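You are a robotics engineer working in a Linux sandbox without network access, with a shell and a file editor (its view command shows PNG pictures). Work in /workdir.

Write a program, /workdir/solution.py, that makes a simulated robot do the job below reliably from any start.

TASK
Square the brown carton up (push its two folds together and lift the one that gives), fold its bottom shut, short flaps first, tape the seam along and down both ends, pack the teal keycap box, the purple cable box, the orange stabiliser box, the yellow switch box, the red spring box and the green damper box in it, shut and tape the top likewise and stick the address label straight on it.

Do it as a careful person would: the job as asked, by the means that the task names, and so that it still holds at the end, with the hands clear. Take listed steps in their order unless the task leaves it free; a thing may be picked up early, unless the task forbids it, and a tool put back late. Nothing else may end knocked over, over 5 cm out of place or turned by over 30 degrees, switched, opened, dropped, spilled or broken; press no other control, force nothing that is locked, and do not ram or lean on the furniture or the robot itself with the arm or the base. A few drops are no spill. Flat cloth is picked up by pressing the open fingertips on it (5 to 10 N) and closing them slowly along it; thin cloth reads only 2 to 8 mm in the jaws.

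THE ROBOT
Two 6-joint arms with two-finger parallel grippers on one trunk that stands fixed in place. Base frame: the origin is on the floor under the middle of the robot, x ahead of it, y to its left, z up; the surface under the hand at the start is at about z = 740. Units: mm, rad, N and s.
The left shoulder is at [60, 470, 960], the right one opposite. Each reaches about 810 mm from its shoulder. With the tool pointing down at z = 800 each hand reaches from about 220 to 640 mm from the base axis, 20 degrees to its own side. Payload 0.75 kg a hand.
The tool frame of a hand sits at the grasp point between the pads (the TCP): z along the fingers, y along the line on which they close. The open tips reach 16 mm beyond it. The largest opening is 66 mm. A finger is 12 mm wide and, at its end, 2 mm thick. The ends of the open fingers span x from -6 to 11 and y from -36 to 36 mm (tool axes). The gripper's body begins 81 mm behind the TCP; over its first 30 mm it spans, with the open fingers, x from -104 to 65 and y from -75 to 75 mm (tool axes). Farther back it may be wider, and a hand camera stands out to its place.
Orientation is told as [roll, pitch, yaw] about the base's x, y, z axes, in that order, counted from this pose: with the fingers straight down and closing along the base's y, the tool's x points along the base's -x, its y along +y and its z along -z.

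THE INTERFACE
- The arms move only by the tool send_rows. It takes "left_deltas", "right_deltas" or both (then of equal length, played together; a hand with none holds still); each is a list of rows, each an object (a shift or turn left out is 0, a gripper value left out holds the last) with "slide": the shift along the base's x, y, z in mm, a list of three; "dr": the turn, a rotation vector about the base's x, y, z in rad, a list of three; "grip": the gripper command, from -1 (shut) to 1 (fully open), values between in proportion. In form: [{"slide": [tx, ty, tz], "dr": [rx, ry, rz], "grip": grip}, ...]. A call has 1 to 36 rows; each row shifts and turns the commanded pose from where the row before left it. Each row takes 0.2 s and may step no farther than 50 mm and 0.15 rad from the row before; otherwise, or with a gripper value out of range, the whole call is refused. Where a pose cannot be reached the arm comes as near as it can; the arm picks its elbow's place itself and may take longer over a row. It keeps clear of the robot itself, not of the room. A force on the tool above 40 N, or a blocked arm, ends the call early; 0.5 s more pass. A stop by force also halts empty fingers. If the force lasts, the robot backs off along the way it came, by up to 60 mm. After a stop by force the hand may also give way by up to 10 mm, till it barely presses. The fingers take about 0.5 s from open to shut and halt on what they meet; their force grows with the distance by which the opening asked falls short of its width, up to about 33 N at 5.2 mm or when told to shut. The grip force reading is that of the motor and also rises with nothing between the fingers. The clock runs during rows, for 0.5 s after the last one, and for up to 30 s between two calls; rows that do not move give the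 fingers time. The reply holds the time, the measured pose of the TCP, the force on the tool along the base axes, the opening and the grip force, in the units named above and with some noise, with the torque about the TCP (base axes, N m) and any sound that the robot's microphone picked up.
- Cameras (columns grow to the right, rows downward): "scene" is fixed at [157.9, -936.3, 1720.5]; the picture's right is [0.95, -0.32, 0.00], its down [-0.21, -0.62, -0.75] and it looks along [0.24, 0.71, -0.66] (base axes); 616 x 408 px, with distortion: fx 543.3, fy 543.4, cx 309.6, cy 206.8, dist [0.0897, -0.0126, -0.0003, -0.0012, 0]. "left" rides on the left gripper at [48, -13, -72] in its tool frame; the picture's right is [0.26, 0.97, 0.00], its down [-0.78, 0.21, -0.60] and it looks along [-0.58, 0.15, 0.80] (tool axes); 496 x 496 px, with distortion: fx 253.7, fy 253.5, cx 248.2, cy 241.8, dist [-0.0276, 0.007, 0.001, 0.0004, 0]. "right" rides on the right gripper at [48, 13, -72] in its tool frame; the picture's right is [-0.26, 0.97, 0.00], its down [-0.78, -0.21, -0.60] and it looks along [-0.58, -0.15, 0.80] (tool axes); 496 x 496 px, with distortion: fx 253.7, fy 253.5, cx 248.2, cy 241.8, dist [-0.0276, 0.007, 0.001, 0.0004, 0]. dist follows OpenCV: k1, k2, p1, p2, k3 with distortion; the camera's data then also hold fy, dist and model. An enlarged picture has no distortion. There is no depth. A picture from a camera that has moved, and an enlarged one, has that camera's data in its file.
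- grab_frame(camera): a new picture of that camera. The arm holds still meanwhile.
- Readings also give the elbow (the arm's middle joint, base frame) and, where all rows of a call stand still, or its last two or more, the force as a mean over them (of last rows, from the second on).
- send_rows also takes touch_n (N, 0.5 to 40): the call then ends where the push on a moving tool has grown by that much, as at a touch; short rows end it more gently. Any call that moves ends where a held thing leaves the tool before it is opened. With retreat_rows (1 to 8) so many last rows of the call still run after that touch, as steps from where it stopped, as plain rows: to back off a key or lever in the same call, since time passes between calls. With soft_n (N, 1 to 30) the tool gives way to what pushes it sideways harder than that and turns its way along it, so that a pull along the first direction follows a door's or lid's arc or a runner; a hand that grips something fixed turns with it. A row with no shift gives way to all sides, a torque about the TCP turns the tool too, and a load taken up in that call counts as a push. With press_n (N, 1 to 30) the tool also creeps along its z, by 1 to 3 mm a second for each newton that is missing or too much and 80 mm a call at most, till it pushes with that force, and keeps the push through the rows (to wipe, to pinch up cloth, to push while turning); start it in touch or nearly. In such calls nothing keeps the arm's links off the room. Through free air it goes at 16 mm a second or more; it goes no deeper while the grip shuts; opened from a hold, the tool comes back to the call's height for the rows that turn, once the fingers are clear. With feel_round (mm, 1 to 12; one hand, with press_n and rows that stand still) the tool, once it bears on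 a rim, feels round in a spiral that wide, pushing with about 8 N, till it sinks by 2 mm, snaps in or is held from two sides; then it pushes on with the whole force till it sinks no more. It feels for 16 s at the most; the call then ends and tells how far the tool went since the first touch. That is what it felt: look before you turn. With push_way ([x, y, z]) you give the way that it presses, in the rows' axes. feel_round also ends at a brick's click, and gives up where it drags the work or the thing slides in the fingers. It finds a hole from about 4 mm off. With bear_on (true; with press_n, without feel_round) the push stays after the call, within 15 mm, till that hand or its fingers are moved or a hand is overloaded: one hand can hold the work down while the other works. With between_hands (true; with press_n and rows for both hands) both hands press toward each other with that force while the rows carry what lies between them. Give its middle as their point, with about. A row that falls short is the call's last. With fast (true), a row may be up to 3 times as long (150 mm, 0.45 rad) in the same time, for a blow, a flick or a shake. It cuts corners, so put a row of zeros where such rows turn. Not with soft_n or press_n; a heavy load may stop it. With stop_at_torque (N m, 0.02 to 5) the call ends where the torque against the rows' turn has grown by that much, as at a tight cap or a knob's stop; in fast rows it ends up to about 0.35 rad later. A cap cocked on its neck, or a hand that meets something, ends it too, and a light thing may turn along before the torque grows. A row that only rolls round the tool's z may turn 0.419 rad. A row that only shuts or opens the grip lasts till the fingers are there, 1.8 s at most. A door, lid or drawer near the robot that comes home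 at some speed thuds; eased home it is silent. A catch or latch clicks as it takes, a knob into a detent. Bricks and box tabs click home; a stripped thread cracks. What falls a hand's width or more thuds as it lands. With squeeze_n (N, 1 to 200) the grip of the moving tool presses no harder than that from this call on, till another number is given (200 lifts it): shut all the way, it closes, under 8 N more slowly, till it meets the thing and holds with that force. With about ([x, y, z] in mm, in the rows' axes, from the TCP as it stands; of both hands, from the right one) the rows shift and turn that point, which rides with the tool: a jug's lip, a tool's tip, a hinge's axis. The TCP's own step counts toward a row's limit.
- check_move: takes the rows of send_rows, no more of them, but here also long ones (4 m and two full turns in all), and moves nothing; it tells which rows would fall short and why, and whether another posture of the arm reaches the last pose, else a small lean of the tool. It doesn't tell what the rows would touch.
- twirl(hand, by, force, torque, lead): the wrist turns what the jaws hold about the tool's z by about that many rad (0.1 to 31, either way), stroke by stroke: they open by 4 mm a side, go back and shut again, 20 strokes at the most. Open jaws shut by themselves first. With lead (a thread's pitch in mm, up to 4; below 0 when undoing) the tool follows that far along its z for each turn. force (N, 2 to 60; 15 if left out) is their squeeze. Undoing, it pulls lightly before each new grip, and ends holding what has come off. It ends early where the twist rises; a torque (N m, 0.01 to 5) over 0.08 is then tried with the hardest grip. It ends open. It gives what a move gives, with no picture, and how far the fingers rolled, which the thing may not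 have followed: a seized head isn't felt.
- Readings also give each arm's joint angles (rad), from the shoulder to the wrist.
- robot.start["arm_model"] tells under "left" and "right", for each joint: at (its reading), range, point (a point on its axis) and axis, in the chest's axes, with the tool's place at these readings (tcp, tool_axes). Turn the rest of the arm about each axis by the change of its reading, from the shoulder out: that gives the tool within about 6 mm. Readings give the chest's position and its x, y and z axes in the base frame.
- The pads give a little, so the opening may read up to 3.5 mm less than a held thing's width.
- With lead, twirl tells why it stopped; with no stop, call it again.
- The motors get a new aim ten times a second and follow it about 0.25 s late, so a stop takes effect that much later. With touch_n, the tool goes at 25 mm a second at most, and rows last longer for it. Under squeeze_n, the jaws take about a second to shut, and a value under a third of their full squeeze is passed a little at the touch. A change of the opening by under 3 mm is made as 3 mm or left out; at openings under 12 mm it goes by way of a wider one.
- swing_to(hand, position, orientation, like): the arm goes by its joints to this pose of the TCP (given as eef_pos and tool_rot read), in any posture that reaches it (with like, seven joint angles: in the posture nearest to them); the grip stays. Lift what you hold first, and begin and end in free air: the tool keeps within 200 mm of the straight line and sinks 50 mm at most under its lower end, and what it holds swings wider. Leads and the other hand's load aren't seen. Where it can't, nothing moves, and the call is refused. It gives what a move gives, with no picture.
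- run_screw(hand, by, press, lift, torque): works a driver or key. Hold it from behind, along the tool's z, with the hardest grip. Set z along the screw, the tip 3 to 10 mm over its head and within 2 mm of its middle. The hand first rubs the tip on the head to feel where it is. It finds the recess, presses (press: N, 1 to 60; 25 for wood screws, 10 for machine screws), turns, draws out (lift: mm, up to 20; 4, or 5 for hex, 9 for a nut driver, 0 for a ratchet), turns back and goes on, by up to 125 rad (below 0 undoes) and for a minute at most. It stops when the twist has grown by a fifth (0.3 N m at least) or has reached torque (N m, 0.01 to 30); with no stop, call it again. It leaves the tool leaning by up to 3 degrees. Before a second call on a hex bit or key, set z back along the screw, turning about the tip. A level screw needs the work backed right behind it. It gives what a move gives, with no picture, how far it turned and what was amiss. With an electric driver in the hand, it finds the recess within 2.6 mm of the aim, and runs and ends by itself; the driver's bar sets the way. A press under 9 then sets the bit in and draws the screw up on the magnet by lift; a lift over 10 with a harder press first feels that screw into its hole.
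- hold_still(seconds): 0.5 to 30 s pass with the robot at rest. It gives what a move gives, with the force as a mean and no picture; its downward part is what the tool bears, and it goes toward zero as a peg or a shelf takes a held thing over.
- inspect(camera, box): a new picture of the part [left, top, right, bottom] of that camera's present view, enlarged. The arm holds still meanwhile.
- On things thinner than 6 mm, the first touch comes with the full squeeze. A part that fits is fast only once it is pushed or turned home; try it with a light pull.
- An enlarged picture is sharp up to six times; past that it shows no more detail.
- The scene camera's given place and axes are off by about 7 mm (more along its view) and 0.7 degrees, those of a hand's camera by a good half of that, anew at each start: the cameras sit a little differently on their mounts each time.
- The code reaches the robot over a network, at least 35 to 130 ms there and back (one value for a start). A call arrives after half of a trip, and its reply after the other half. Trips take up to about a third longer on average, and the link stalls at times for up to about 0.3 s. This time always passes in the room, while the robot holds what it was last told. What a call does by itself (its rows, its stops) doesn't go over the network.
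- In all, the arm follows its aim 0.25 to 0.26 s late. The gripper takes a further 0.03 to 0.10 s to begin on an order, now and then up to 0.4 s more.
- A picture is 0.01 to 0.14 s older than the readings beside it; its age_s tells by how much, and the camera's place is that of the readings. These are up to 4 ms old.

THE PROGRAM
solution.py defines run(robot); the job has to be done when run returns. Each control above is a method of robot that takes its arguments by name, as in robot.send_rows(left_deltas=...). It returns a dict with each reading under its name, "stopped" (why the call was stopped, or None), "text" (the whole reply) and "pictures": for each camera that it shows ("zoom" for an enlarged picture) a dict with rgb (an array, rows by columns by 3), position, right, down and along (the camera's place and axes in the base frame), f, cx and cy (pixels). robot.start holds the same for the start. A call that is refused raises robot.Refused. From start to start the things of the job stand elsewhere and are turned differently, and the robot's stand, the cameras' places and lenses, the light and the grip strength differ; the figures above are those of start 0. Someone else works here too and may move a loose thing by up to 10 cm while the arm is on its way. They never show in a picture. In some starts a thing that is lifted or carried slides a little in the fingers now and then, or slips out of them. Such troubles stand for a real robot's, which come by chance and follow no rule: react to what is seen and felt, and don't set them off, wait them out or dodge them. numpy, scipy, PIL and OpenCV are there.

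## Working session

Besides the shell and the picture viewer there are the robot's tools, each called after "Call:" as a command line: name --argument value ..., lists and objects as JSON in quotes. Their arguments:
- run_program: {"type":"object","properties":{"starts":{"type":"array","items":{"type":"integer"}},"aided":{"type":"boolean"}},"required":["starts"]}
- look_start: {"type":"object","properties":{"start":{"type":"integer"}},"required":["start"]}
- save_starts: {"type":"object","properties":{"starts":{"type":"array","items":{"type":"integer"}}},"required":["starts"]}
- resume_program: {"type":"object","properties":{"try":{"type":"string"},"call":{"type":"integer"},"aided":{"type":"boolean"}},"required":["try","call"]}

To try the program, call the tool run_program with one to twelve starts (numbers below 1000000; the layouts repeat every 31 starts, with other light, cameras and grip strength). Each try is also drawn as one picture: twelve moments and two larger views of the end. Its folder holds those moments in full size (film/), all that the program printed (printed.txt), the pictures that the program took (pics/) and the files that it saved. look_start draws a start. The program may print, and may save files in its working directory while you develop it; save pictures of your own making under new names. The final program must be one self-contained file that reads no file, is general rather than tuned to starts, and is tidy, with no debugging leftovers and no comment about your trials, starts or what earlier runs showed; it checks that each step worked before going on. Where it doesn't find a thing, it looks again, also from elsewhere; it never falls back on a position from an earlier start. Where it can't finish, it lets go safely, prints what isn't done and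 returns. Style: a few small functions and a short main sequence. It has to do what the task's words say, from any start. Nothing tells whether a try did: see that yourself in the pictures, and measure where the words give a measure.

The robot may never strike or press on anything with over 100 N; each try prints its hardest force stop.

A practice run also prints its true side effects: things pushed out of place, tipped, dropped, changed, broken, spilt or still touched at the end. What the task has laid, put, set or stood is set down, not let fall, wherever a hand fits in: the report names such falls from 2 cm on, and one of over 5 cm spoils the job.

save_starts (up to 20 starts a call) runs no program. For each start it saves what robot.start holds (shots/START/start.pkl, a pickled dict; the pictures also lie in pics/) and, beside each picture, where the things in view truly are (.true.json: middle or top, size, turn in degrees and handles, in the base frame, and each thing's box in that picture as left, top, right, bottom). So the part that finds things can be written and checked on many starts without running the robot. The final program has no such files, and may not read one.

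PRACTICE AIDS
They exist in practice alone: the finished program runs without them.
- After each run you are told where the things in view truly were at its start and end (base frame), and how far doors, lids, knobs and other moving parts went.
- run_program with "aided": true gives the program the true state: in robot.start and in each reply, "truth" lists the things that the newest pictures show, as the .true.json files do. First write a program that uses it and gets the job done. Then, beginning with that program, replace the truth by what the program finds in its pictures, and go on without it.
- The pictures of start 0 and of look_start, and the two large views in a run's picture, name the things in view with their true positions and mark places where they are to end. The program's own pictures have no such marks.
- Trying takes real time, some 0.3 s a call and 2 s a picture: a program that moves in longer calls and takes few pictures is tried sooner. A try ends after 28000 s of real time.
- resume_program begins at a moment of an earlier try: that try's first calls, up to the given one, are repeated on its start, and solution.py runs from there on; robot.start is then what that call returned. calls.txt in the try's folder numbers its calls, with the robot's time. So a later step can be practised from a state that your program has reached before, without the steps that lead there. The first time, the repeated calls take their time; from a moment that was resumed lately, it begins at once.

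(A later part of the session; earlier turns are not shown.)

```bash
cd /workdir && cat src/a_core.py
```

```text
import numpy as np
import cv2
from itertools import combinations, product
from scipy.spatial.transform import Rotation

TABLE = 740.0
UP = np.array([0.0, 0.0, 1.0])
TIP = np.array([2.5, 0.0, 16.0])          # middle of the shut fingertips, tool axes
LIMITS = np.array([[-3.05, 3.05], [-1.81, 1.22], [0.04, 3.10], [-3.05, 3.05], [-1.83, 2.19], [-3.05, 3.05]])
LEEWAY = np.array([0, 0, 0, 0, 0, 0.17])          # a hand that falls this short in its roll still does its work
STIFFNESS = np.array([157.0, 280, 400, 76, 170, 40]) * 1000          # N mm a radian
LIMP = np.array([0, 3.0, 1.85, 8.3, 4.6, 0]) / 1e6                   # radians of sag for each N mm of the arm's weight
UPPER_ARM, FOREARM, HAND = np.array([59.55, 0.0, 300.0]), 300.0, 199.8
SHELF = ((255, 785), (130, 850))          # how far ahead and how high the robot's own frame reaches
HULL = np.array([[2, y, z] for y in (-38, 0, 38) for z in (16, -35)] + [[x, y, -95] for x in (-30, 30) for y in (-80, 80)]
                + [[x, y, z] for x in (-104, 0, 65) for y in (-35, 35) for z in (-81, -140)], float)     # outline of a hand


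class Failed(Exception):
    """A step that did not work."""


# ---------------------------------------------------------------- geometry

def vec(*values):
    return np.array(values, float)


def unit(v):
    return np.asarray(v, float) / np.linalg.norm(v)


def turn(v):
    return cv2.Rodrigues(np.asarray(v, float).reshape(3, 1))[0]


def turn_of(R):
    return Rotation.from_matrix(R).as_rotvec()


def about(axis, degrees):
    return turn(unit(axis) * np.radians(degrees))


def rot_y(a):
    c, s = np.cos(a), np.sin(a)
    return np.array([[c, 0, s], [0, 1, 0], [-s, 0, c]])


def rot_z(a):
    c, s = np.cos(a), np.sin(a)
    return np.array([[c, -s, 0], [s, c, 0], [0, 0, 1]])


def frame(R=np.eye(3), p=(0, 0, 0)):
    T = np.eye(4)
    T[:3, :3], T[:3, 3] = R, p
    return T


def inverse(T):
    return frame(T[:3, :3].T, -T[:3, :3].T @ T[:3, 3])


def apply(T, points):
    return np.asarray(points, float) @ T[:3, :3].T + T[:3, 3]


def shifted(T, v):
    return frame(T[:3, :3], T[:3, 3] + v)


def backed(T, distance):
    """The pose of a tool drawn back along its fingers."""
    return shifted(T, -distance * T[:3, 2])


def nudge(v):
    """The frame that six numbers stand for: a turn and a shift."""
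    return frame(turn(v[:3]), v[3:6])


def level(x, y, z, yaw):
    return frame(rot_z(np.radians(yaw)), [x, y, z])


def heading(v):
    return np.degrees(np.arctan2(v[1], v[0]))


def blend(A, B, t):
    return frame(turn(t * turn_of(B[:3, :3] @ A[:3, :3].T)) @ A[:3, :3], A[:3, 3] + t * (B[:3, 3] - A[:3, 3]))


def pointing(azimuth, dip, roll=0.0):
    """Tool axes: fingers toward azimuth, dip degrees below level; at roll 0 they close level, camera underneath."""
    return rot_z(np.radians(azimuth)) @ rot_y(np.radians(90 + dip)) @ rot_z(np.radians(roll))


def tip_at(point, R, offset=TIP):
    return frame(R, np.asarray(point, float) - R @ offset)


def resample(knots, shares):
    """States at these shares of the way along a list of states."""
    return np.array([np.interp(shares, np.linspace(0, 1, len(knots)), column) for column in np.array(knots).T]).T


def camera_frame(picture):
    R = np.array([picture["right"], picture["down"], picture["along"]]).T
    return frame(Rotation.from_matrix(R).as_matrix(), picture["position"])


# ---------------------------------------------------------------- the arms

class Arm:
    """One arm: its kinematics, how they err, and where it was last told to be."""

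    def __init__(self, side, reading):
        self.side, self.sign = side, -1 if side == "left" else 1
        self.shoulder = vec(60, -470 * self.sign, 960)
        self.offsets, self.base, self.mount = np.zeros(6), np.eye(4), np.eye(4)          # errors of the joints, the foot and the camera
        self.lag, self.white = np.zeros(6), None
        self.carry()
        self.read(reading)
        self.eye = inverse(self.told) @ camera_frame(reading["pictures"][side])
        self.anchor()

    def carry(self, load=np.zeros((0, 3)), weight=0.0, centre=TIP, point=TIP):
        """Note what the hand holds: points on it, its weight and where that acts, and the point that it pushes with."""
        self.load, self.weight, self.centre, self.point = load, weight, centre, point

    def read(self, reading):
        self.q = np.array(reading[self.side + "_joint angles"])[[0, 1, 3, 4, 5, 6]]
        R = Rotation.from_euler("xyz", reading[self.side + "_tool_rot"]).as_matrix() @ np.diag([-1.0, 1, -1])
        self.told = frame(R, reading[self.side + "_eef_pos"])
        self.force = np.array(reading[self.side + "_contact_force"])
        self.gap = reading[self.side + "_finger_gap"]

    def anchor(self):
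        """Take the present place as the one that was asked for; only right while nothing is pressed on."""
        self.goal, self.push = self.q.copy(), np.zeros(3)
        self.sent = self.q + self.give(self.q, self.push)[0]
        self.aim = self.forward(self.sent + self.lag)

    def chain(self, q):
        """The joints' axes, a point on each, and the tool's pose."""
        waist = rot_z(self.sign * q[0])
        upper = waist @ rot_y(q[1])
        fore = upper @ rot_y(q[2]) @ rot_z(self.sign * q[3])
        hand = fore @ rot_y(q[4]) @ rot_z(self.sign * q[5])
        elbow = self.shoulder + upper @ UPPER_ARM
        wrist = elbow + FOREARM * fore[:, 2]
        axes = np.array([self.sign * UP, waist[:, 1], waist[:, 1], self.sign * fore[:, 2], fore[:, 1], self.sign * hand[:, 2]])
        return axes, np.array([self.shoulder, self.shoulder, elbow, wrist, wrist, wrist]), frame(hand, wrist + HAND * hand[:, 2])

    def forward(self, q):
        return self.chain(q)[2]

    def torques(self, q, push):
        """What the joints must give to bear the arm itself, and to bear its load and push with this force."""
        axes, pivots, T = self.chain(q)
        places = np.array([pivots[2], pivots[3], T[:3, 3], apply(T, self.centre), apply(T, self.point)])
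        forces = np.r_[np.outer([8.2, 9.5, 4.4, self.weight], UP), [push]]
        each = np.einsum("jk,ijk->ij", axes, np.cross(places[:, None] - pivots, forces[:, None]))
        each[0, 2:] = 0
        return each[:3].sum(axis=0), each[3:].sum(axis=0)

    def solutions(self, T):
        """Joint angles for a pose, with the wrist bent either way."""
        d = T[:3, 3] - HAND * T[:3, 2] - self.shoulder
        upper, crank = np.linalg.norm(UPPER_ARM), np.arctan2(UPPER_ARM[0], UPPER_ARM[2])
        c = (d @ d - upper ** 2 - FOREARM ** 2) / (2 * upper * FOREARM)
        if abs(c) > 0.995:
            return []
        bend, waist = np.arccos(c), np.arctan2(d[1], d[0])
        lean = np.arctan2(np.hypot(d[0], d[1]), d[2]) - np.arctan2(FOREARM * np.sin(bend), upper + FOREARM * c)
        M = (rot_z(waist) @ rot_y(lean + bend)).T @ T[:3, :3]
        return [vec(self.sign * waist, lean - crank, bend + crank, self.sign * np.arctan2(f * M[1, 2], f * M[0, 2]),
                    f * np.arccos(np.clip(M[2, 2], -1, 1)), self.sign * np.arctan2(f * M[2, 1], -f * M[2, 0]))
                for f in (1, -1)]

    def true(self, q=None):
        return self.base @ self.forward((self.q if q is None else q) + self.offsets)

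    def postures(self, T, near=None):
        """Readings at which the tool truly is at T: all there are, or only the one that follows on near."""
        found = [q - self.offsets for q in self.solutions(inverse(self.base) @ T)]
        if near is not None and found:
            for q in found:
                q[[3, 5]] += 2 * np.pi * np.round((near - q)[[3, 5]] / (2 * np.pi))
            found = [min(found, key=lambda q: np.abs(q - near).sum())]
        return [q for q in found if (q > LIMITS[:, 0] - LEEWAY).all() and (q < LIMITS[:, 1] + LEEWAY).all()]

    def stretch(self, T):
        """How far the wrist is from the shoulder in this pose."""
        return np.linalg.norm(backed(T, HAND)[:3, 3] - self.shoulder)

    def outline(self, q):
        """Points on the hand, on what it holds and round the forearm."""
        _, pivots, T = self.chain(q + self.offsets)
        forearm = np.linspace(pivots[3], pivots[2], 4)[:, None] + 35 * np.r_[np.eye(3), -np.eye(3)]
        return apply(self.base, np.r_[apply(T, np.r_[HULL, self.load]), forearm.reshape(-1, 3)])

    def give(self, q, push):
        """How far the soft joints yield to weight and push, and how far each trails its command by friction."""
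        own, other = self.torques(q, push)
        return LIMP * own + other / STIFFNESS, vec(2.6, 8.5 + 0.0015 * abs(own[1] + other[1]), 5.5, 3, 5, 1.6) / 1000

    def row(self, state):
        """The row that brings the joints to state[:6] and the push to state[6:], with their trailing made up for."""
        self.goal, self.push = state[:6], state[6:]
        extra, limit = self.give(self.goal, self.push)
        q = self.goal + extra
        self.lag = np.clip(self.lag + 10 * (q - self.sent), -limit, limit)
        aim, last = self.forward(np.clip(q + self.lag, *LIMITS.T)), self.aim
        slide, dr = aim[:3, 3] - last[:3, 3], turn_of(aim[:3, :3] @ last[:3, :3].T)
        slide, dr = slide * min(1, 49 / max(np.linalg.norm(slide), 1e-9)), dr * min(1, 0.148 / max(np.linalg.norm(dr), 1e-9))
        self.sent, self.aim = q, frame(turn(dr) @ last[:3, :3], last[:3, 3] + slide)
        return {"slide": slide.tolist(), "dr": dr.tolist()}

    def line(self, poses, step=20.0, start=None):
        """States along straight lines through the poses, one for each row. A pose may come as (pose, push)."""
        state = np.r_[self.goal, self.push] if start is None else start
        q, pushed, path = state[:6], state[6:], []
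        last = self.true(q)
        for pose in poses:
            T, push = (pose[0], np.asarray(pose[1], float)) if isinstance(pose, tuple) else (pose, np.zeros(3))
            n = int(max(np.linalg.norm(T[:3, 3] - last[:3, 3]) / step, np.linalg.norm(push - pushed) / step,
                        np.linalg.norm(turn_of(T[:3, :3] @ last[:3, :3].T)) / min(0.11, step / 150))) + 1
            for t in np.arange(1, n + 1) / n:
                found = self.postures(blend(last, T, t), q)
                if not found:
                    raise Failed(f"the {self.side} arm cannot reach {np.round(T[:3, 3])}")
                q = found[0]
                path.append(np.r_[q, pushed + t * (push - pushed)])
            last, pushed = T, push
        return path

    def best(self, *ways):
        """Of several ways through poses, the one that suits the arm best: its number and the posture to begin it in."""
        options = []
        ways = [[pose[0] if isinstance(pose, tuple) else pose for pose in poses] for poses in ways]
        for number, poses in enumerate(ways):
            for q in self.postures(poses[0]):
                try:
                    path = np.array([q] + [state[:6] for state in self.line(poses, 25, np.r_[q, 0, 0, 0])])
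                except Failed:
                    continue
                slack = np.minimum(path - LIMITS[:, 0], LIMITS[:, 1] - path).min()
                cost = 6 * np.abs(np.diff(path, axis=0)).max() + 8 * max(0, 0.25 - slack) + 0.1 * np.abs(q - self.goal).sum()
                options.append((cost + 0.3 * number / len(ways), number, q))
        if not options:
            raise Failed(f"the {self.side} arm cannot reach {np.round(ways[0][-1][:3, 3])}")
        return min(options, key=lambda option: option[0])[1:]

    def sweep(self, *postures):
        """States on the way through postures, each joint turning evenly."""
        path = []
        for a, b in zip((self.goal,) + postures, postures):
            poses = [self.forward(q) for q in np.linspace(a, b, 9)]
            pace = max(max(np.linalg.norm(A[:3, 3] - B[:3, 3]) / 36, np.linalg.norm(turn_of(A[:3, :3] @ B[:3, :3].T)) / 0.12)
                       for A, B in zip(poses, poses[1:]))
            n = int(max(8 * pace, np.abs(b - a).max() / 0.14)) + 1
            path += [np.r_[q, 0, 0, 0] for q in np.linspace(a, b, n + 1)[1:]]
        return path


class Rig:
    """The robot with its two arms."""

    def __init__(self, robot):
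        self.robot = robot
        self.left, self.right = Arm("left", robot.start), Arm("right", robot.start)
        self.arms = (self.left, self.right)
        self.reply, self.obstacles, self.sounds = robot.start, {}, ""

    def send(self, rows, **options):
        self.reply = self.robot.send_rows(**{arm.side + "_deltas": r for arm, r in rows.items()}, **options)
        for arm in self.arms:
            arm.read(self.reply)
        self.sounds += " ".join(line for line in self.reply["text"].splitlines() if line.startswith("heard"))
        cut = self.reply["stopped"] or "out of reach" in self.reply["text"]
        if cut:
            for arm in rows:
                arm.anchor()
                arm.aim = arm.told
        return not cut

    def play(self, paths, grips=None, free=False, **options):
        """Play joint paths together, the shorter one slowed down. False if the motion was cut short."""
        n = max(map(len, paths.values()))
        times = np.r_[np.arange(1, n), n - 0.4, n - 0.1, n] / n          # easing off keeps the soft joints from overshooting
        paths = {arm: resample([np.r_[arm.goal, arm.push], *path], times) for arm, path in paths.items()}
        for i in range(0, len(times), 36):
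            rows = {arm: [arm.row(q) for q in path[i:i + 36]] for arm, path in paths.items()}
            for arm, grip in (grips or {}).items():
                rows[arm][0]["grip"] = grip
            if not self.send(rows, **options):
                return False
        if free:
            for arm in paths:
                arm.anchor()
        return True

    def together(self, ways, step=15.0, **options):
        """Move the arms through their poses in step with each other."""
        paths = {arm: [np.r_[arm.goal, arm.push]] for arm in ways}
        for poses in zip(*ways.values()):
            parts = {arm: [paths[arm][-1]] + arm.line([pose], step, paths[arm][-1]) for arm, pose in zip(ways, poses)}
            shares = np.linspace(0, 1, max(map(len, parts.values())))[1:]
            for arm, part in parts.items():
                paths[arm].extend(resample(part, shares))
        if not self.play({arm: path[1:] for arm, path in paths.items()}, **options):
            raise Failed(f"a move was cut short: {self.reply['stopped'] or 'out of reach'}")

    def go(self, arm, *poses, step=15.0, **options):
        self.together({arm: poses}, step, **options)

    def clearance(self, arm, q):
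        """How far the arm in this posture keeps from the table, the things on it, the trunk and the other arm."""
        points, other = arm.outline(q), self.arms[arm is self.left]
        gaps = [points[:, 2].min() - TABLE, *[np.maximum(points[:, 0] - x, points[:, 2] - z).min() for x, z in SHELF],
                np.linalg.norm(points[:, None] - other.outline(other.goal), axis=2).min() - 45]
        return min(gaps + [(np.abs(apply(inverse(T), points)) - half).max(axis=1).min() for T, half in self.things()])

    def things(self, but=None):
        """The blocks that everything on the table takes up."""
        return [bulk for name, blocks in self.obstacles.items() if name != but for bulk in blocks]

    def way(self, arm, q):
        """A path to the posture q that keeps clear of everything, if need be by way of raised postures."""
        a = arm.goal

        def raised(p, share, waist=None):
            return np.r_[p[0] if waist is None else waist, p[1:3] + share * (vec(-0.45, 1.85) - p[1:3]), p[3:]]

        detours = [()] + [vias for share in (0.25, 0.5, 1.0) for vias in (
            (raised((a + q) / 2, share),), (raised(q, share),), (raised(a, share),), (raised(a, share), raised(q, share)))]
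        detours.append((raised(a, 1), raised(a, 1, 0.2), raised(q, 1, 0.2), raised(q, 1)))
        ends, best = [self.clearance(arm, p) for p in (a, q)], (-np.inf, None)
        for vias in detours:
            path = arm.sweep(*vias, q)
            spare = min(self.clearance(arm, state[:6]) - min(35, ends[0] - 4 + 4 * i, ends[1] - 4 + 4 * (len(path) - i - 1))
                        for i, state in enumerate(path))
            best = max(best, (spare, path), key=lambda option: option[0])
            if spare >= 0:
                break
        if best[0] < -25:
            raise Failed(f"the {arm.side} arm finds no clear way")
        return best[1]

    def travel(self, arm, *ways, grip=None):
        """Go through free air to the beginning of the best of these ways, and tell which that is."""
        number, q = arm.best(*ways)
        for _ in range(3):
            self.play({arm: self.way(arm, q)}, None if grip is None else {arm: grip}, free=True)
            if np.abs(arm.q - q).max() < 0.35:
                return number
            arm.anchor()
        raise Failed(f"the {arm.side} arm did not get to its place")

    def settle(self, arm, T):
        """Take up what is left of the way to T, in free air."""
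        arm.anchor()
        self.go(arm, T, free=True)

    def grip(self, arm, value, **options):
        self.send({arm: [{"grip": value}]}, **options)
        return arm.gap
```

```bash
cd /workdir && cat src/b_see.py src/c_things.py
```

```text
from a_core import *


# ---------------------------------------------------------------- pictures

class View:
    """A picture of a hand's camera, the place of that camera and the colours as they would be in white light."""

    def __init__(self, picture, arm):
        self.rgb, self.arm, self.q, self.told = picture["rgb"].astype(np.float32), arm, arm.q, camera_frame(picture)
        self.focal, self.middle = vec(picture["f"], picture.get("fy", picture["f"])), vec(picture["cx"], picture["cy"])
        self.dist = np.array(picture.get("dist", np.zeros(5)), float)
        light = self.rgb[::4, ::4].reshape(-1, 3) + 1
        light = light[light.min(axis=1) >= np.percentile(light.min(axis=1), 75)]
        self.white = np.median(light, axis=0)
        self.balance()
        self.place()

    def balance(self):
        white = self.white if self.arm.white is None else self.arm.white
        self.hsv = cv2.cvtColor((self.rgb * (white[1] / self.white[1] / white)).astype(np.float32), cv2.COLOR_RGB2HSV)
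        self.dark = (self.hsv[..., 2] < 0.12) | ((self.hsv[..., 2] < 0.36) & (self.hsv[..., 1] < 0.3))

    def place(self):
        """Correct the camera's told place by what is known of the arm's errors."""
        self.pose = self.arm.true(self.q) @ inverse(self.arm.forward(self.q)) @ self.told @ self.arm.mount
        return self.pose

    def project(self, points):
        x = apply(inverse(self.pose), points)
        u = x[..., :2] / np.maximum(x[..., 2:], 1)
        k1, k2, p1, p2, _ = self.dist
        a, b, r2 = *np.clip(np.moveaxis(u, -1, 0), -2, 2), np.minimum((u ** 2).sum(axis=-1), 3)
        bent = np.stack([2 * p1 * a * b + p2 * (r2 + 2 * a * a), p1 * (r2 + 2 * b * b) + 2 * p2 * a * b], axis=-1)
        return (u * (1 + k1 * r2 + k2 * r2 ** 2)[..., None] + bent) * self.focal + self.middle

    def rays(self, pixels):
        """Unit directions in the camera's own axes."""
        u = cv2.undistortPoints(((np.asarray(pixels, float) - self.middle) / self.focal).reshape(-1, 1, 2), np.eye(3), self.dist)
        rays = np.c_[u.reshape(-1, 2), np.ones(len(u))]
        return rays / np.linalg.norm(rays, axis=1, keepdims=True)

    def mask(self, colour):
        hue, width, low, high, least = COLOURS[colour]
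        h, s, v = np.moveaxis(self.hsv, -1, 0)
        return ((np.abs((h - hue + 180) % 360 - 180) <= width) & (s >= low) & (s <= high) & (v > least)).astype(np.float32)


COLOURS = {"teal": (184, 20, 0.3, 1, 0.13), "purple": (270, 30, 0.3, 1, 0.13), "orange": (22, 6, 0.62, 1, 0.2),          # hue, its width,
           "yellow": (48, 9, 0.6, 1, 0.2), "red": (3, 11, 0.5, 1, 0.15), "green": (111, 28, 0.35, 1, 0.13),          # saturation from and to,
           "card": (31, 7, 0.33, 0.8, 0.12), "blue": (213, 16, 0.35, 1, 0.13), "white": (0, 180, 0, 0.22, 0.5),          # least brightness
           "cool": (205, 150, 0, 1, 0)}


def sample(image, pixels):
    """Values of an image at these pixels; not a number outside it."""
    flat = np.clip(pixels, -9, 9999).reshape(-1, 2).astype(np.float32)
    padded = np.resize(flat, (len(flat) // 1024 + 1, 1024, 2))
    values = cv2.remap(image.astype(np.float32, copy=False), padded, None, cv2.INTER_LINEAR, borderValue=(np.nan,) * 3)
    return values.reshape(-1, *image.shape[2:])[:len(flat)].reshape(pixels.shape[:-1] + image.shape[2:])


def solve(residuals, x, scale, prior, origin=0):
    """One robust Gauss-Newton step. prior tells how far each number is expected to lie from origin."""
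    r = residuals(x)
    weight = 1 / (1 + (r / scale) ** 2) / scale
    J = np.array([(residuals(x + step) - r) * 100 * weight for step in np.diag(prior) / 100]).T
    return x - prior * np.linalg.solve(J.T @ J + np.eye(len(x)), J.T @ (r * weight) + (x - origin) / prior)


def matches(views):
    """Features that two views share: the numbers of the views and the two rays."""
    found, rows, sift = [], [], cv2.SIFT_create(1200, contrastThreshold=0.02, enable_precise_upscale=True)
    for view in views:
        grey = cv2.cvtColor(np.sqrt(view.rgb * 255), cv2.COLOR_RGB2GRAY).astype(np.uint8)
        points, marks = sift.detectAndCompute(grey, 1 - cv2.dilate(view.dark.astype(np.uint8) & (cv2.blur(grey, (9, 9)) < 110), np.ones((7, 7))))
        found.append(None if len(points) < 9 else (view.rays([p.pt for p in points]), np.sqrt(marks / marks.sum(axis=1, keepdims=True))))
    for i, j in combinations([k for k, f in enumerate(found) if f], 2):
        unlike = 1 - found[i][1] @ found[j][1].T
        best, (first, second) = unlike.argmin(axis=1), np.partition(unlike, 1, axis=1)[:, :2].T
        good = (first < 0.6 * second) & (unlike.argmin(axis=0)[best] == np.arange(len(best)))
        rows.append(np.c_[np.tile([i, j], (good.sum(), 1)), found[i][0][good], found[j][0][best[good]]])
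    rows = np.concatenate(rows)
    return rows[:, 0].astype(int), rows[:, 1].astype(int), rows[:, 2:5], rows[:, 5:]


def calibrate(arms, views):
    """Find the errors of both arms and their cameras that make rays to shared features meet. Tells how many then do."""
    i, j, first, second = matches(views)

    def misses(x):
        for arm, part in zip(arms, x.reshape(2, 3, 6)):
            arm.offsets, arm.mount = part[0], nudge(part[1])
            arm.base = frame(p=arm.shoulder) @ nudge(part[2]) @ frame(p=-arm.shoulder)
        poses = np.array([view.place() for view in views])
        a, b = np.einsum("nij,nj->ni", poses[i, :3, :3], first), np.einsum("nij,nj->ni", poses[j, :3, :3], second)
        across_a, across_b = (np.cross(poses[j, :3, 3] - poses[i, :3, 3], ray) for ray in (a, b))
        return views[0].focal[0] * (across_a * b).sum(axis=1) / np.sqrt((across_a ** 2 + across_b ** 2).sum(axis=1) + 1)

    prior = np.tile([0.01, 0.01, 0.015, 0.04, 0.04, 0.04, 0.005, 0.005, 0.005, 3, 3, 8, 0.002, 0.002, 0.001, 5, 5, 3], 2)
    x = np.zeros(36)
    for scale in (40, 20, 10, 5, 3, 2, 1.2, 0.8, 0.8, 0.8):
        x = solve(misses, x, scale, prior)
    return (np.abs(misses(x)) < 0.7).sum()


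# ---------------------------------------------------------------- shapes: lists of blocks, each a frame and its half sizes

EDGES = np.array([np.roll([0, a, b], k) for k in range(3) for a in (-1, 1) for b in (-1, 1)], float)          # their middles


def block(T, low, high):
    return T @ frame(p=(vec(*low) + high) / 2), np.abs(vec(*high) - low) / 2


def disc(T, radius, low, high):
    a, b = radius * np.cos(np.pi / 20), radius * np.sin(np.pi / 20)
    return [block(T @ level(0, 0, 0, yaw), (-a, -b, low), (a, b, high)) for yaw in range(0, 180, 18)]


def placed(T, blocks):
    return [(T @ F, half) for F, half in blocks]


def stacked(blocks):
    return np.array([T for T, _ in blocks]), np.array([half for _, half in blocks])


def local(blocks, points):
    """The points in the axes of each block."""
    frames, _ = stacked(blocks)
    return (points - frames[:, None, :3, 3]) @ frames[:, :3, :3]


def on_blocks(blocks, which, where):
    frames, halves = stacked(blocks)
    return np.einsum("nij,nj->ni", frames[which, :3, :3], halves[which] * where) + frames[which, :3, 3]


def distance(blocks, points):
    """How far each point lies outside the shape."""
    beyond = np.abs(local(blocks, points)) - stacked(blocks)[1][:, None]
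    return (np.linalg.norm(np.maximum(beyond, 0), axis=2) + np.minimum(beyond.max(axis=2), 0)).min(axis=0)


def meets(blocks, eye, points):
    """How far along the rays from eye through the points they first meet the shape, in lengths of that way."""
    origin, halves = local(blocks, eye[None]), stacked(blocks)[1][:, None]
    way = local(blocks, points) - origin + 1e-9
    enter, leave = ((-halves * np.sign(way) - origin) / way).max(axis=2), ((halves * np.sign(way) - origin) / way).min(axis=2)
    return np.where((enter < leave) & (leave > 0), enter, np.inf).min(axis=0)


def outline(blocks, view):
    """Points on the shape's outline in a view: their blocks, their places on these, and the way outward for one pixel."""
    eye, rows = view.pose[:3, 3], []
    for number, (T, half) in enumerate(blocks):
        facing = (EDGES * apply(inverse(T), eye) > half).sum(axis=1)
        for middle in EDGES[facing == 1]:
            along = (middle == 0) * 1.0
            n = min(40, int(half @ along * view.focal[0] / np.linalg.norm(apply(T, middle * half) - eye) / 2.5))
            rows += [np.r_[number, middle + t * along, T[:3, :3] @ along, T[:3, :3] @ middle] for t in (2 * np.arange(n) + 1) / max(n, 1) - 1]
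    rows = np.reshape(rows, (-1, 10))
    which, where = rows[:, 0].astype(int), rows[:, 1:4]
    points = on_blocks(blocks, which, where)
    depth, out = (points - eye) @ view.pose[:3, 2], np.cross(points - eye, rows[:, 4:7])
    out *= (np.sign((out * rows[:, 7:]).sum(axis=1)) / np.linalg.norm(out, axis=1) * depth / view.focal[0])[:, None]
    keep = (depth > 40) & np.isinf(meets(blocks, eye, points + 1.2 * out)) & np.isinf(meets(blocks, eye, points + 4 * out))
    keep &= np.isfinite(sample(view.dark, view.project(points)))
    return which[keep], where[keep], out[keep]


def borders(view, mask, points, out, reach, on_dark):
    """Where the border of a colour lies near these points: pixels, outward normals, which were found and which are in plain view."""
    pixels = view.project(points)
    normals = view.project(points + out) - pixels
    normals /= np.linalg.norm(normals, axis=1, keepdims=True) + 1e-9
    steps = np.arange(-reach - 2.5, reach + 2.6, 0.5)
    lines = pixels[:, None] + steps[:, None] * normals[:, None]
    rgb, inside, dark = sample(view.rgb, lines), sample(mask, lines), sample(view.dark, lines) * (not on_dark)
    contrast = np.linalg.norm(rgb[:, 6:-4] - rgb[:, 4:-6], axis=2)
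    score = np.nan_to_num(np.sqrt(contrast) * (contrast > 7) * inside[:, :-10] * (1 - 0.8 * inside[:, 10:]) * (1 - dark[:, 10:]))
    best, rows = np.clip((score / (1 + (steps[5:-5] / reach) ** 2)).argmax(axis=1), 1, score.shape[1] - 2), np.arange(len(score))
    before, peak, after = (contrast[rows, best + k] for k in (-1, 0, 1))
    shift = steps[5 + best] + np.clip(np.nan_to_num((before - after) / np.minimum(before - 2 * peak + after, -1e-6)), -2, 2) / 4
    return pixels + shift[:, None] * normals, normals, score[rows, best] > 1, dark[:, len(steps) // 2 + np.array([-5, 5])].max(axis=1) < 0.5


def fit(shape, colour, views, x, prior, reaches=(10, 6, 3, 2)):
    """Fit the outline of shape(x) to a colour in the views. Gives x, the share of the outline that agrees, and its length."""
    masks = [cv2.morphologyEx(view.mask(colour), cv2.MORPH_CLOSE, np.ones((3, 3))) for view in views]
    origin = x = np.asarray(x, float)
    for reach in reaches:
        blocks, seen, plain = shape(x), [], 0
        for view, mask in zip(views, masks):
            which, where, out = outline(blocks, view)
            if len(which):
                pixels, normals, found, clear = borders(view, mask, on_blocks(blocks, which, where), out, reach, colour in ("white", "cool"))
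                seen.append((view, which[found], where[found], pixels[found], normals[found]))
                plain += (clear | found).sum()

        def misses(x):
            blocks = shape(x)
            return np.concatenate([[]] + [((view.project(on_blocks(blocks, which, where)) - pixels) * normals).sum(axis=1)
                                          for view, which, where, pixels, normals in seen])

        for _ in range(3):
            x = solve(misses, x, max(1.2, reach / 2), np.asarray(prior, float), origin)
    agree = (np.abs(misses(x)) < 1.3).sum()
    return x, agree / max(plain, 1), agree


def seek(blocks, colour, views, reach, turning):
    """The level shift and turn, of up to reach mm and turning degrees, that best lays the shape's outline on a colour."""
    middle, step = stacked(blocks)[0][:, :3, 3].mean(axis=0), max(reach / 10, 4)
    shifts = np.array([[x, y, 0] for x in np.arange(-reach, reach + 1, step) for y in np.arange(-reach, reach + 1, step)])
    yaws = np.linspace(-turning, turning, 2 * int(turning / 7) + 1)
    score = np.zeros((len(yaws), len(shifts)))
    for view in views:
        which, where, out = (a[::3] for a in outline(blocks, view))
        if len(which):
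            mask = cv2.GaussianBlur(view.mask(colour) + 0.4 * view.dark, (0, 0), 2)
            for side in (-1, 1):
                points = on_blocks(blocks, which, where) - middle + side * step * out / np.linalg.norm(out, axis=1, keepdims=True)
                for k, yaw in enumerate(yaws):
                    values = sample(mask, view.project(apply(level(*middle, yaw), points) + shifts[:, None]))
                    score[k] -= side * np.nan_to_num(values, nan=0.4).sum(axis=1)
    k, n = np.unravel_index(score.argmax(), score.shape)
    return level(*(middle + shifts[n]), yaws[k]) @ frame(p=-middle)


# ---------------------------------------------------------------- the table from above

CELL = 4.0
PLAN = np.stack(np.meshgrid(np.arange(160, 861, CELL), np.arange(-760, 761, CELL), indexing="ij"), axis=-1)


def cells(z):
    return np.dstack([PLAN, np.full(PLAN.shape[:2], z)])


def around(point, radius):
    return np.linalg.norm(PLAN - point[:2], axis=2) < radius


def plan(views, colour, z):
    """For each cell of the plan, the share of the views that show this colour there at height z. Dark may be a finger."""
    shown, seen = np.zeros(PLAN.shape[:2]), np.full(PLAN.shape[:2], 0.3)
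    for view in views:
        pixels, way = view.project(cells(z)), view.pose[:3, 3] - cells(z)
        weight = np.nan_to_num(1 - 0.8 * sample(view.dark, pixels)) * np.maximum(way[..., 2] / np.linalg.norm(way, axis=2), 0) ** 2
        shown, seen = shown + weight * np.nan_to_num(sample(view.mask(colour), pixels)), seen + weight
    return (shown / seen).astype(np.float32)


def footprint(blocks, yaw):
    """A patch of cells round a shape that is turned by yaw: how far each lies outside it, seen from above."""
    n = int(max(np.linalg.norm(T[:2, 3]) + np.hypot(*half[:2]) for T, half in blocks) / CELL) + 6
    patch = np.stack(np.meshgrid(*[np.arange(-n, n + 1) * CELL] * 2, 0, indexing="ij"), axis=-1).reshape(-1, 3)
    return distance([(T, half + 999 * UP) for T, half in placed(level(0, 0, 0, yaw), blocks)], patch).reshape(2 * n + 1, -1)


def best_place(image, blocks, allowed, yaws):
    """Where on a plan a shape is filled best and its surroundings least: x, y and yaw."""
    found = []
    for yaw in yaws:
        beyond = footprint(blocks, yaw)
        inner, ring = beyond < 0, (beyond > 3) & (beyond < 16)
        score = cv2.filter2D(image, -1, inner / inner.sum() - 1.5 * ring / ring.sum(), borderType=cv2.BORDER_CONSTANT) + 3 * allowed
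        found.append((score.max(), *PLAN.reshape(-1, 2)[score.argmax()], yaw))
    return max(found)[1:]


def table_top(views):
    """The cells of the plan that the white table covers."""
    white = ((plan(views, "white", TABLE) > 0.45) & (PLAN[..., 0] < 660)).astype(np.uint8)
    _, labels, sizes, _ = cv2.connectedComponentsWithStats(cv2.morphologyEx(white, cv2.MORPH_OPEN, np.ones((3, 3))))
    pieces = np.isin(labels, 1 + np.flatnonzero(sizes[1:, 4] > 600))
    return cv2.fillConvexPoly(np.zeros_like(white), cv2.convexHull(cv2.findNonZero(pieces.astype(np.uint8))), 1) > 0
from b_see import *


# ---------------------------------------------------------------- the things of the job

HERE = np.eye(4)
BOXES = ("teal", "purple", "orange", "yellow", "red", "green")
ROLL, ROLLER = frame(p=(36.5, 8.5, 0)), frame(p=(141.5, -50.5, 0))          # on the tape gun, which points along x from its handle
HANDLE = [block(HERE, (-153, -28, -11), (-21.5, -6, 11)), block(HERE, (-153, -23, -16), (-21.5, -11, 16))]
THINGS = {name: (name, [(HERE, vec(45 if n < 3 else 27.5, 22.5, 18))], 18, 24) for n, name in enumerate(BOXES)}          # colour, shape,
THINGS["gun"] = ("blue", HANDLE + disc(ROLL, 37, 27, 29), 29, 48)                                # height of its middle and of its colour
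THINGS["label"] = ("white", [(HERE, vec(57, 38, 0.2))], 75, 75)
THINGS["flat carton"] = ("card", [(HERE, vec(195, 126, 4))], 8, 10)
BULK = {"gun": [block(HERE, (-153, -30, -29), (-21, -4, 17)), block(HERE, (-21, -63, -29), (154, 63, 32))],
        "label": [block(HERE, (-57, -60, -75), (84, 60, 1))]}
RIGHT, FAR, LEFT, NEAR = range(4)          # the carton's walls


def locate(name, views, allowed, base=TABLE, yaws=range(0, 360, 6)):
    """The pose of a thing that lies level within the allowed cells, or None if the views do not show it."""
    colour, blocks, middle, top = THINGS[name]
    x, y, yaw = best_place(plan(views, colour, base + top), blocks, allowed, yaws)
    fits = [fit(lambda p: placed(level(*p), blocks), colour, views, [x, y, base + middle, yaw + more], [10, 10, 3, 12], (14, 8, 4, 2))
            for more in ((0, 60, 120) if name in BOXES else (0,))]
    p, share, length = max(fits, key=lambda found: found[1])
    if name == "label":
        p[3] = (p[3] + 90) % 180 - 90
    return level(*p) if share > 0.45 and length > 25 else None


class Carton:
    """The carton as last seen. Its x runs along the seam, its y across, its z to the end that is worked on."""

    def __init__(self, flat):
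        self.place = vec(*apply(flat, [-80, 0, 0])[:2], TABLE + 83, heading(flat[:3, 0]))
        self.tilt, self.skew, self.flaps, self.under = 90.0, 2.2, np.zeros(4), 0.0          # skew: the angle between the walls

    def pose(self):
        return level(*self.place) @ frame(about([1, 0, 0], self.tilt))

    def blocks(self):
        blocks = []
        for side in range(4):
            W, (width, height) = wall(self.pose(), side, self.skew), ((115, 48), (80, 44))[side % 2]
            blocks += [block(W, (-width, -3, -height), (width, 0, height)),
                       block(flap(W, side, self.flaps[side]), (2 - width, -3, 0), (width - 2, 0, 80)),
                       block(flap(W @ frame(rot_y(np.pi)), side, self.under), (2 - width, -3, 0), (width - 2, 0, 80))]
        return blocks

    def bulk(self):
        points = apply(inverse(self.pose()), np.concatenate([apply(T, EDGES * half) for T, half in self.blocks()]))
        return block(self.pose(), points.min(axis=0), points.max(axis=0))

    def shape(self, x):
        self.place, self.skew, self.flaps = x[:4], x[4], x[5:]
        return self.blocks()

    def match(self, views, skew=0.01, flaps=0.01):
        """Fit it to the views, with the walls and flaps this many degrees free. Tells the share of its outline that agrees."""
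        prior = np.r_[20, 20, 1.5, 10, skew, flaps * np.ones(4)]
        x, share, length = fit(self.shape, "card", views, np.r_[self.place, self.skew, self.flaps], prior, (20, 12, 7, 4, 2))
        self.shape(x)
        return share * (length > 40)


def wall(B, side, skew=90.0):
    """The middle of the inner face of a wall: x along it, y inward, z toward its flap."""
    across = 160 * rot_z(np.radians(skew))[:, 0]
    corners = [vec(-115, -80, 0), vec(115, -80, 0), vec(115, -80, 0) + across, vec(-115, -80, 0) + across]
    a, b = corners[side], corners[(side + 1) % 4]
    return B @ level(*(a + b) / 2, heading(b - a))


def flap(W, side, angle):
    """The hinge of a wall's flap that is folded inward by angle: z runs out along the flap."""
    return W @ frame(about([1, 0, 0], -angle), (0, 0, (48, 44)[side % 2]))


def bent_label(T, droop):
    """The label as it hangs from the fingers that hold its near end."""
    return [block(T, (-57, -38, -0.2), (-19, 38, 0.2)), block(T @ frame(rot_y(np.radians(droop)), (-19, 0, 0)), (0, -38, -0.2), (76, 38, 0.2))]
```

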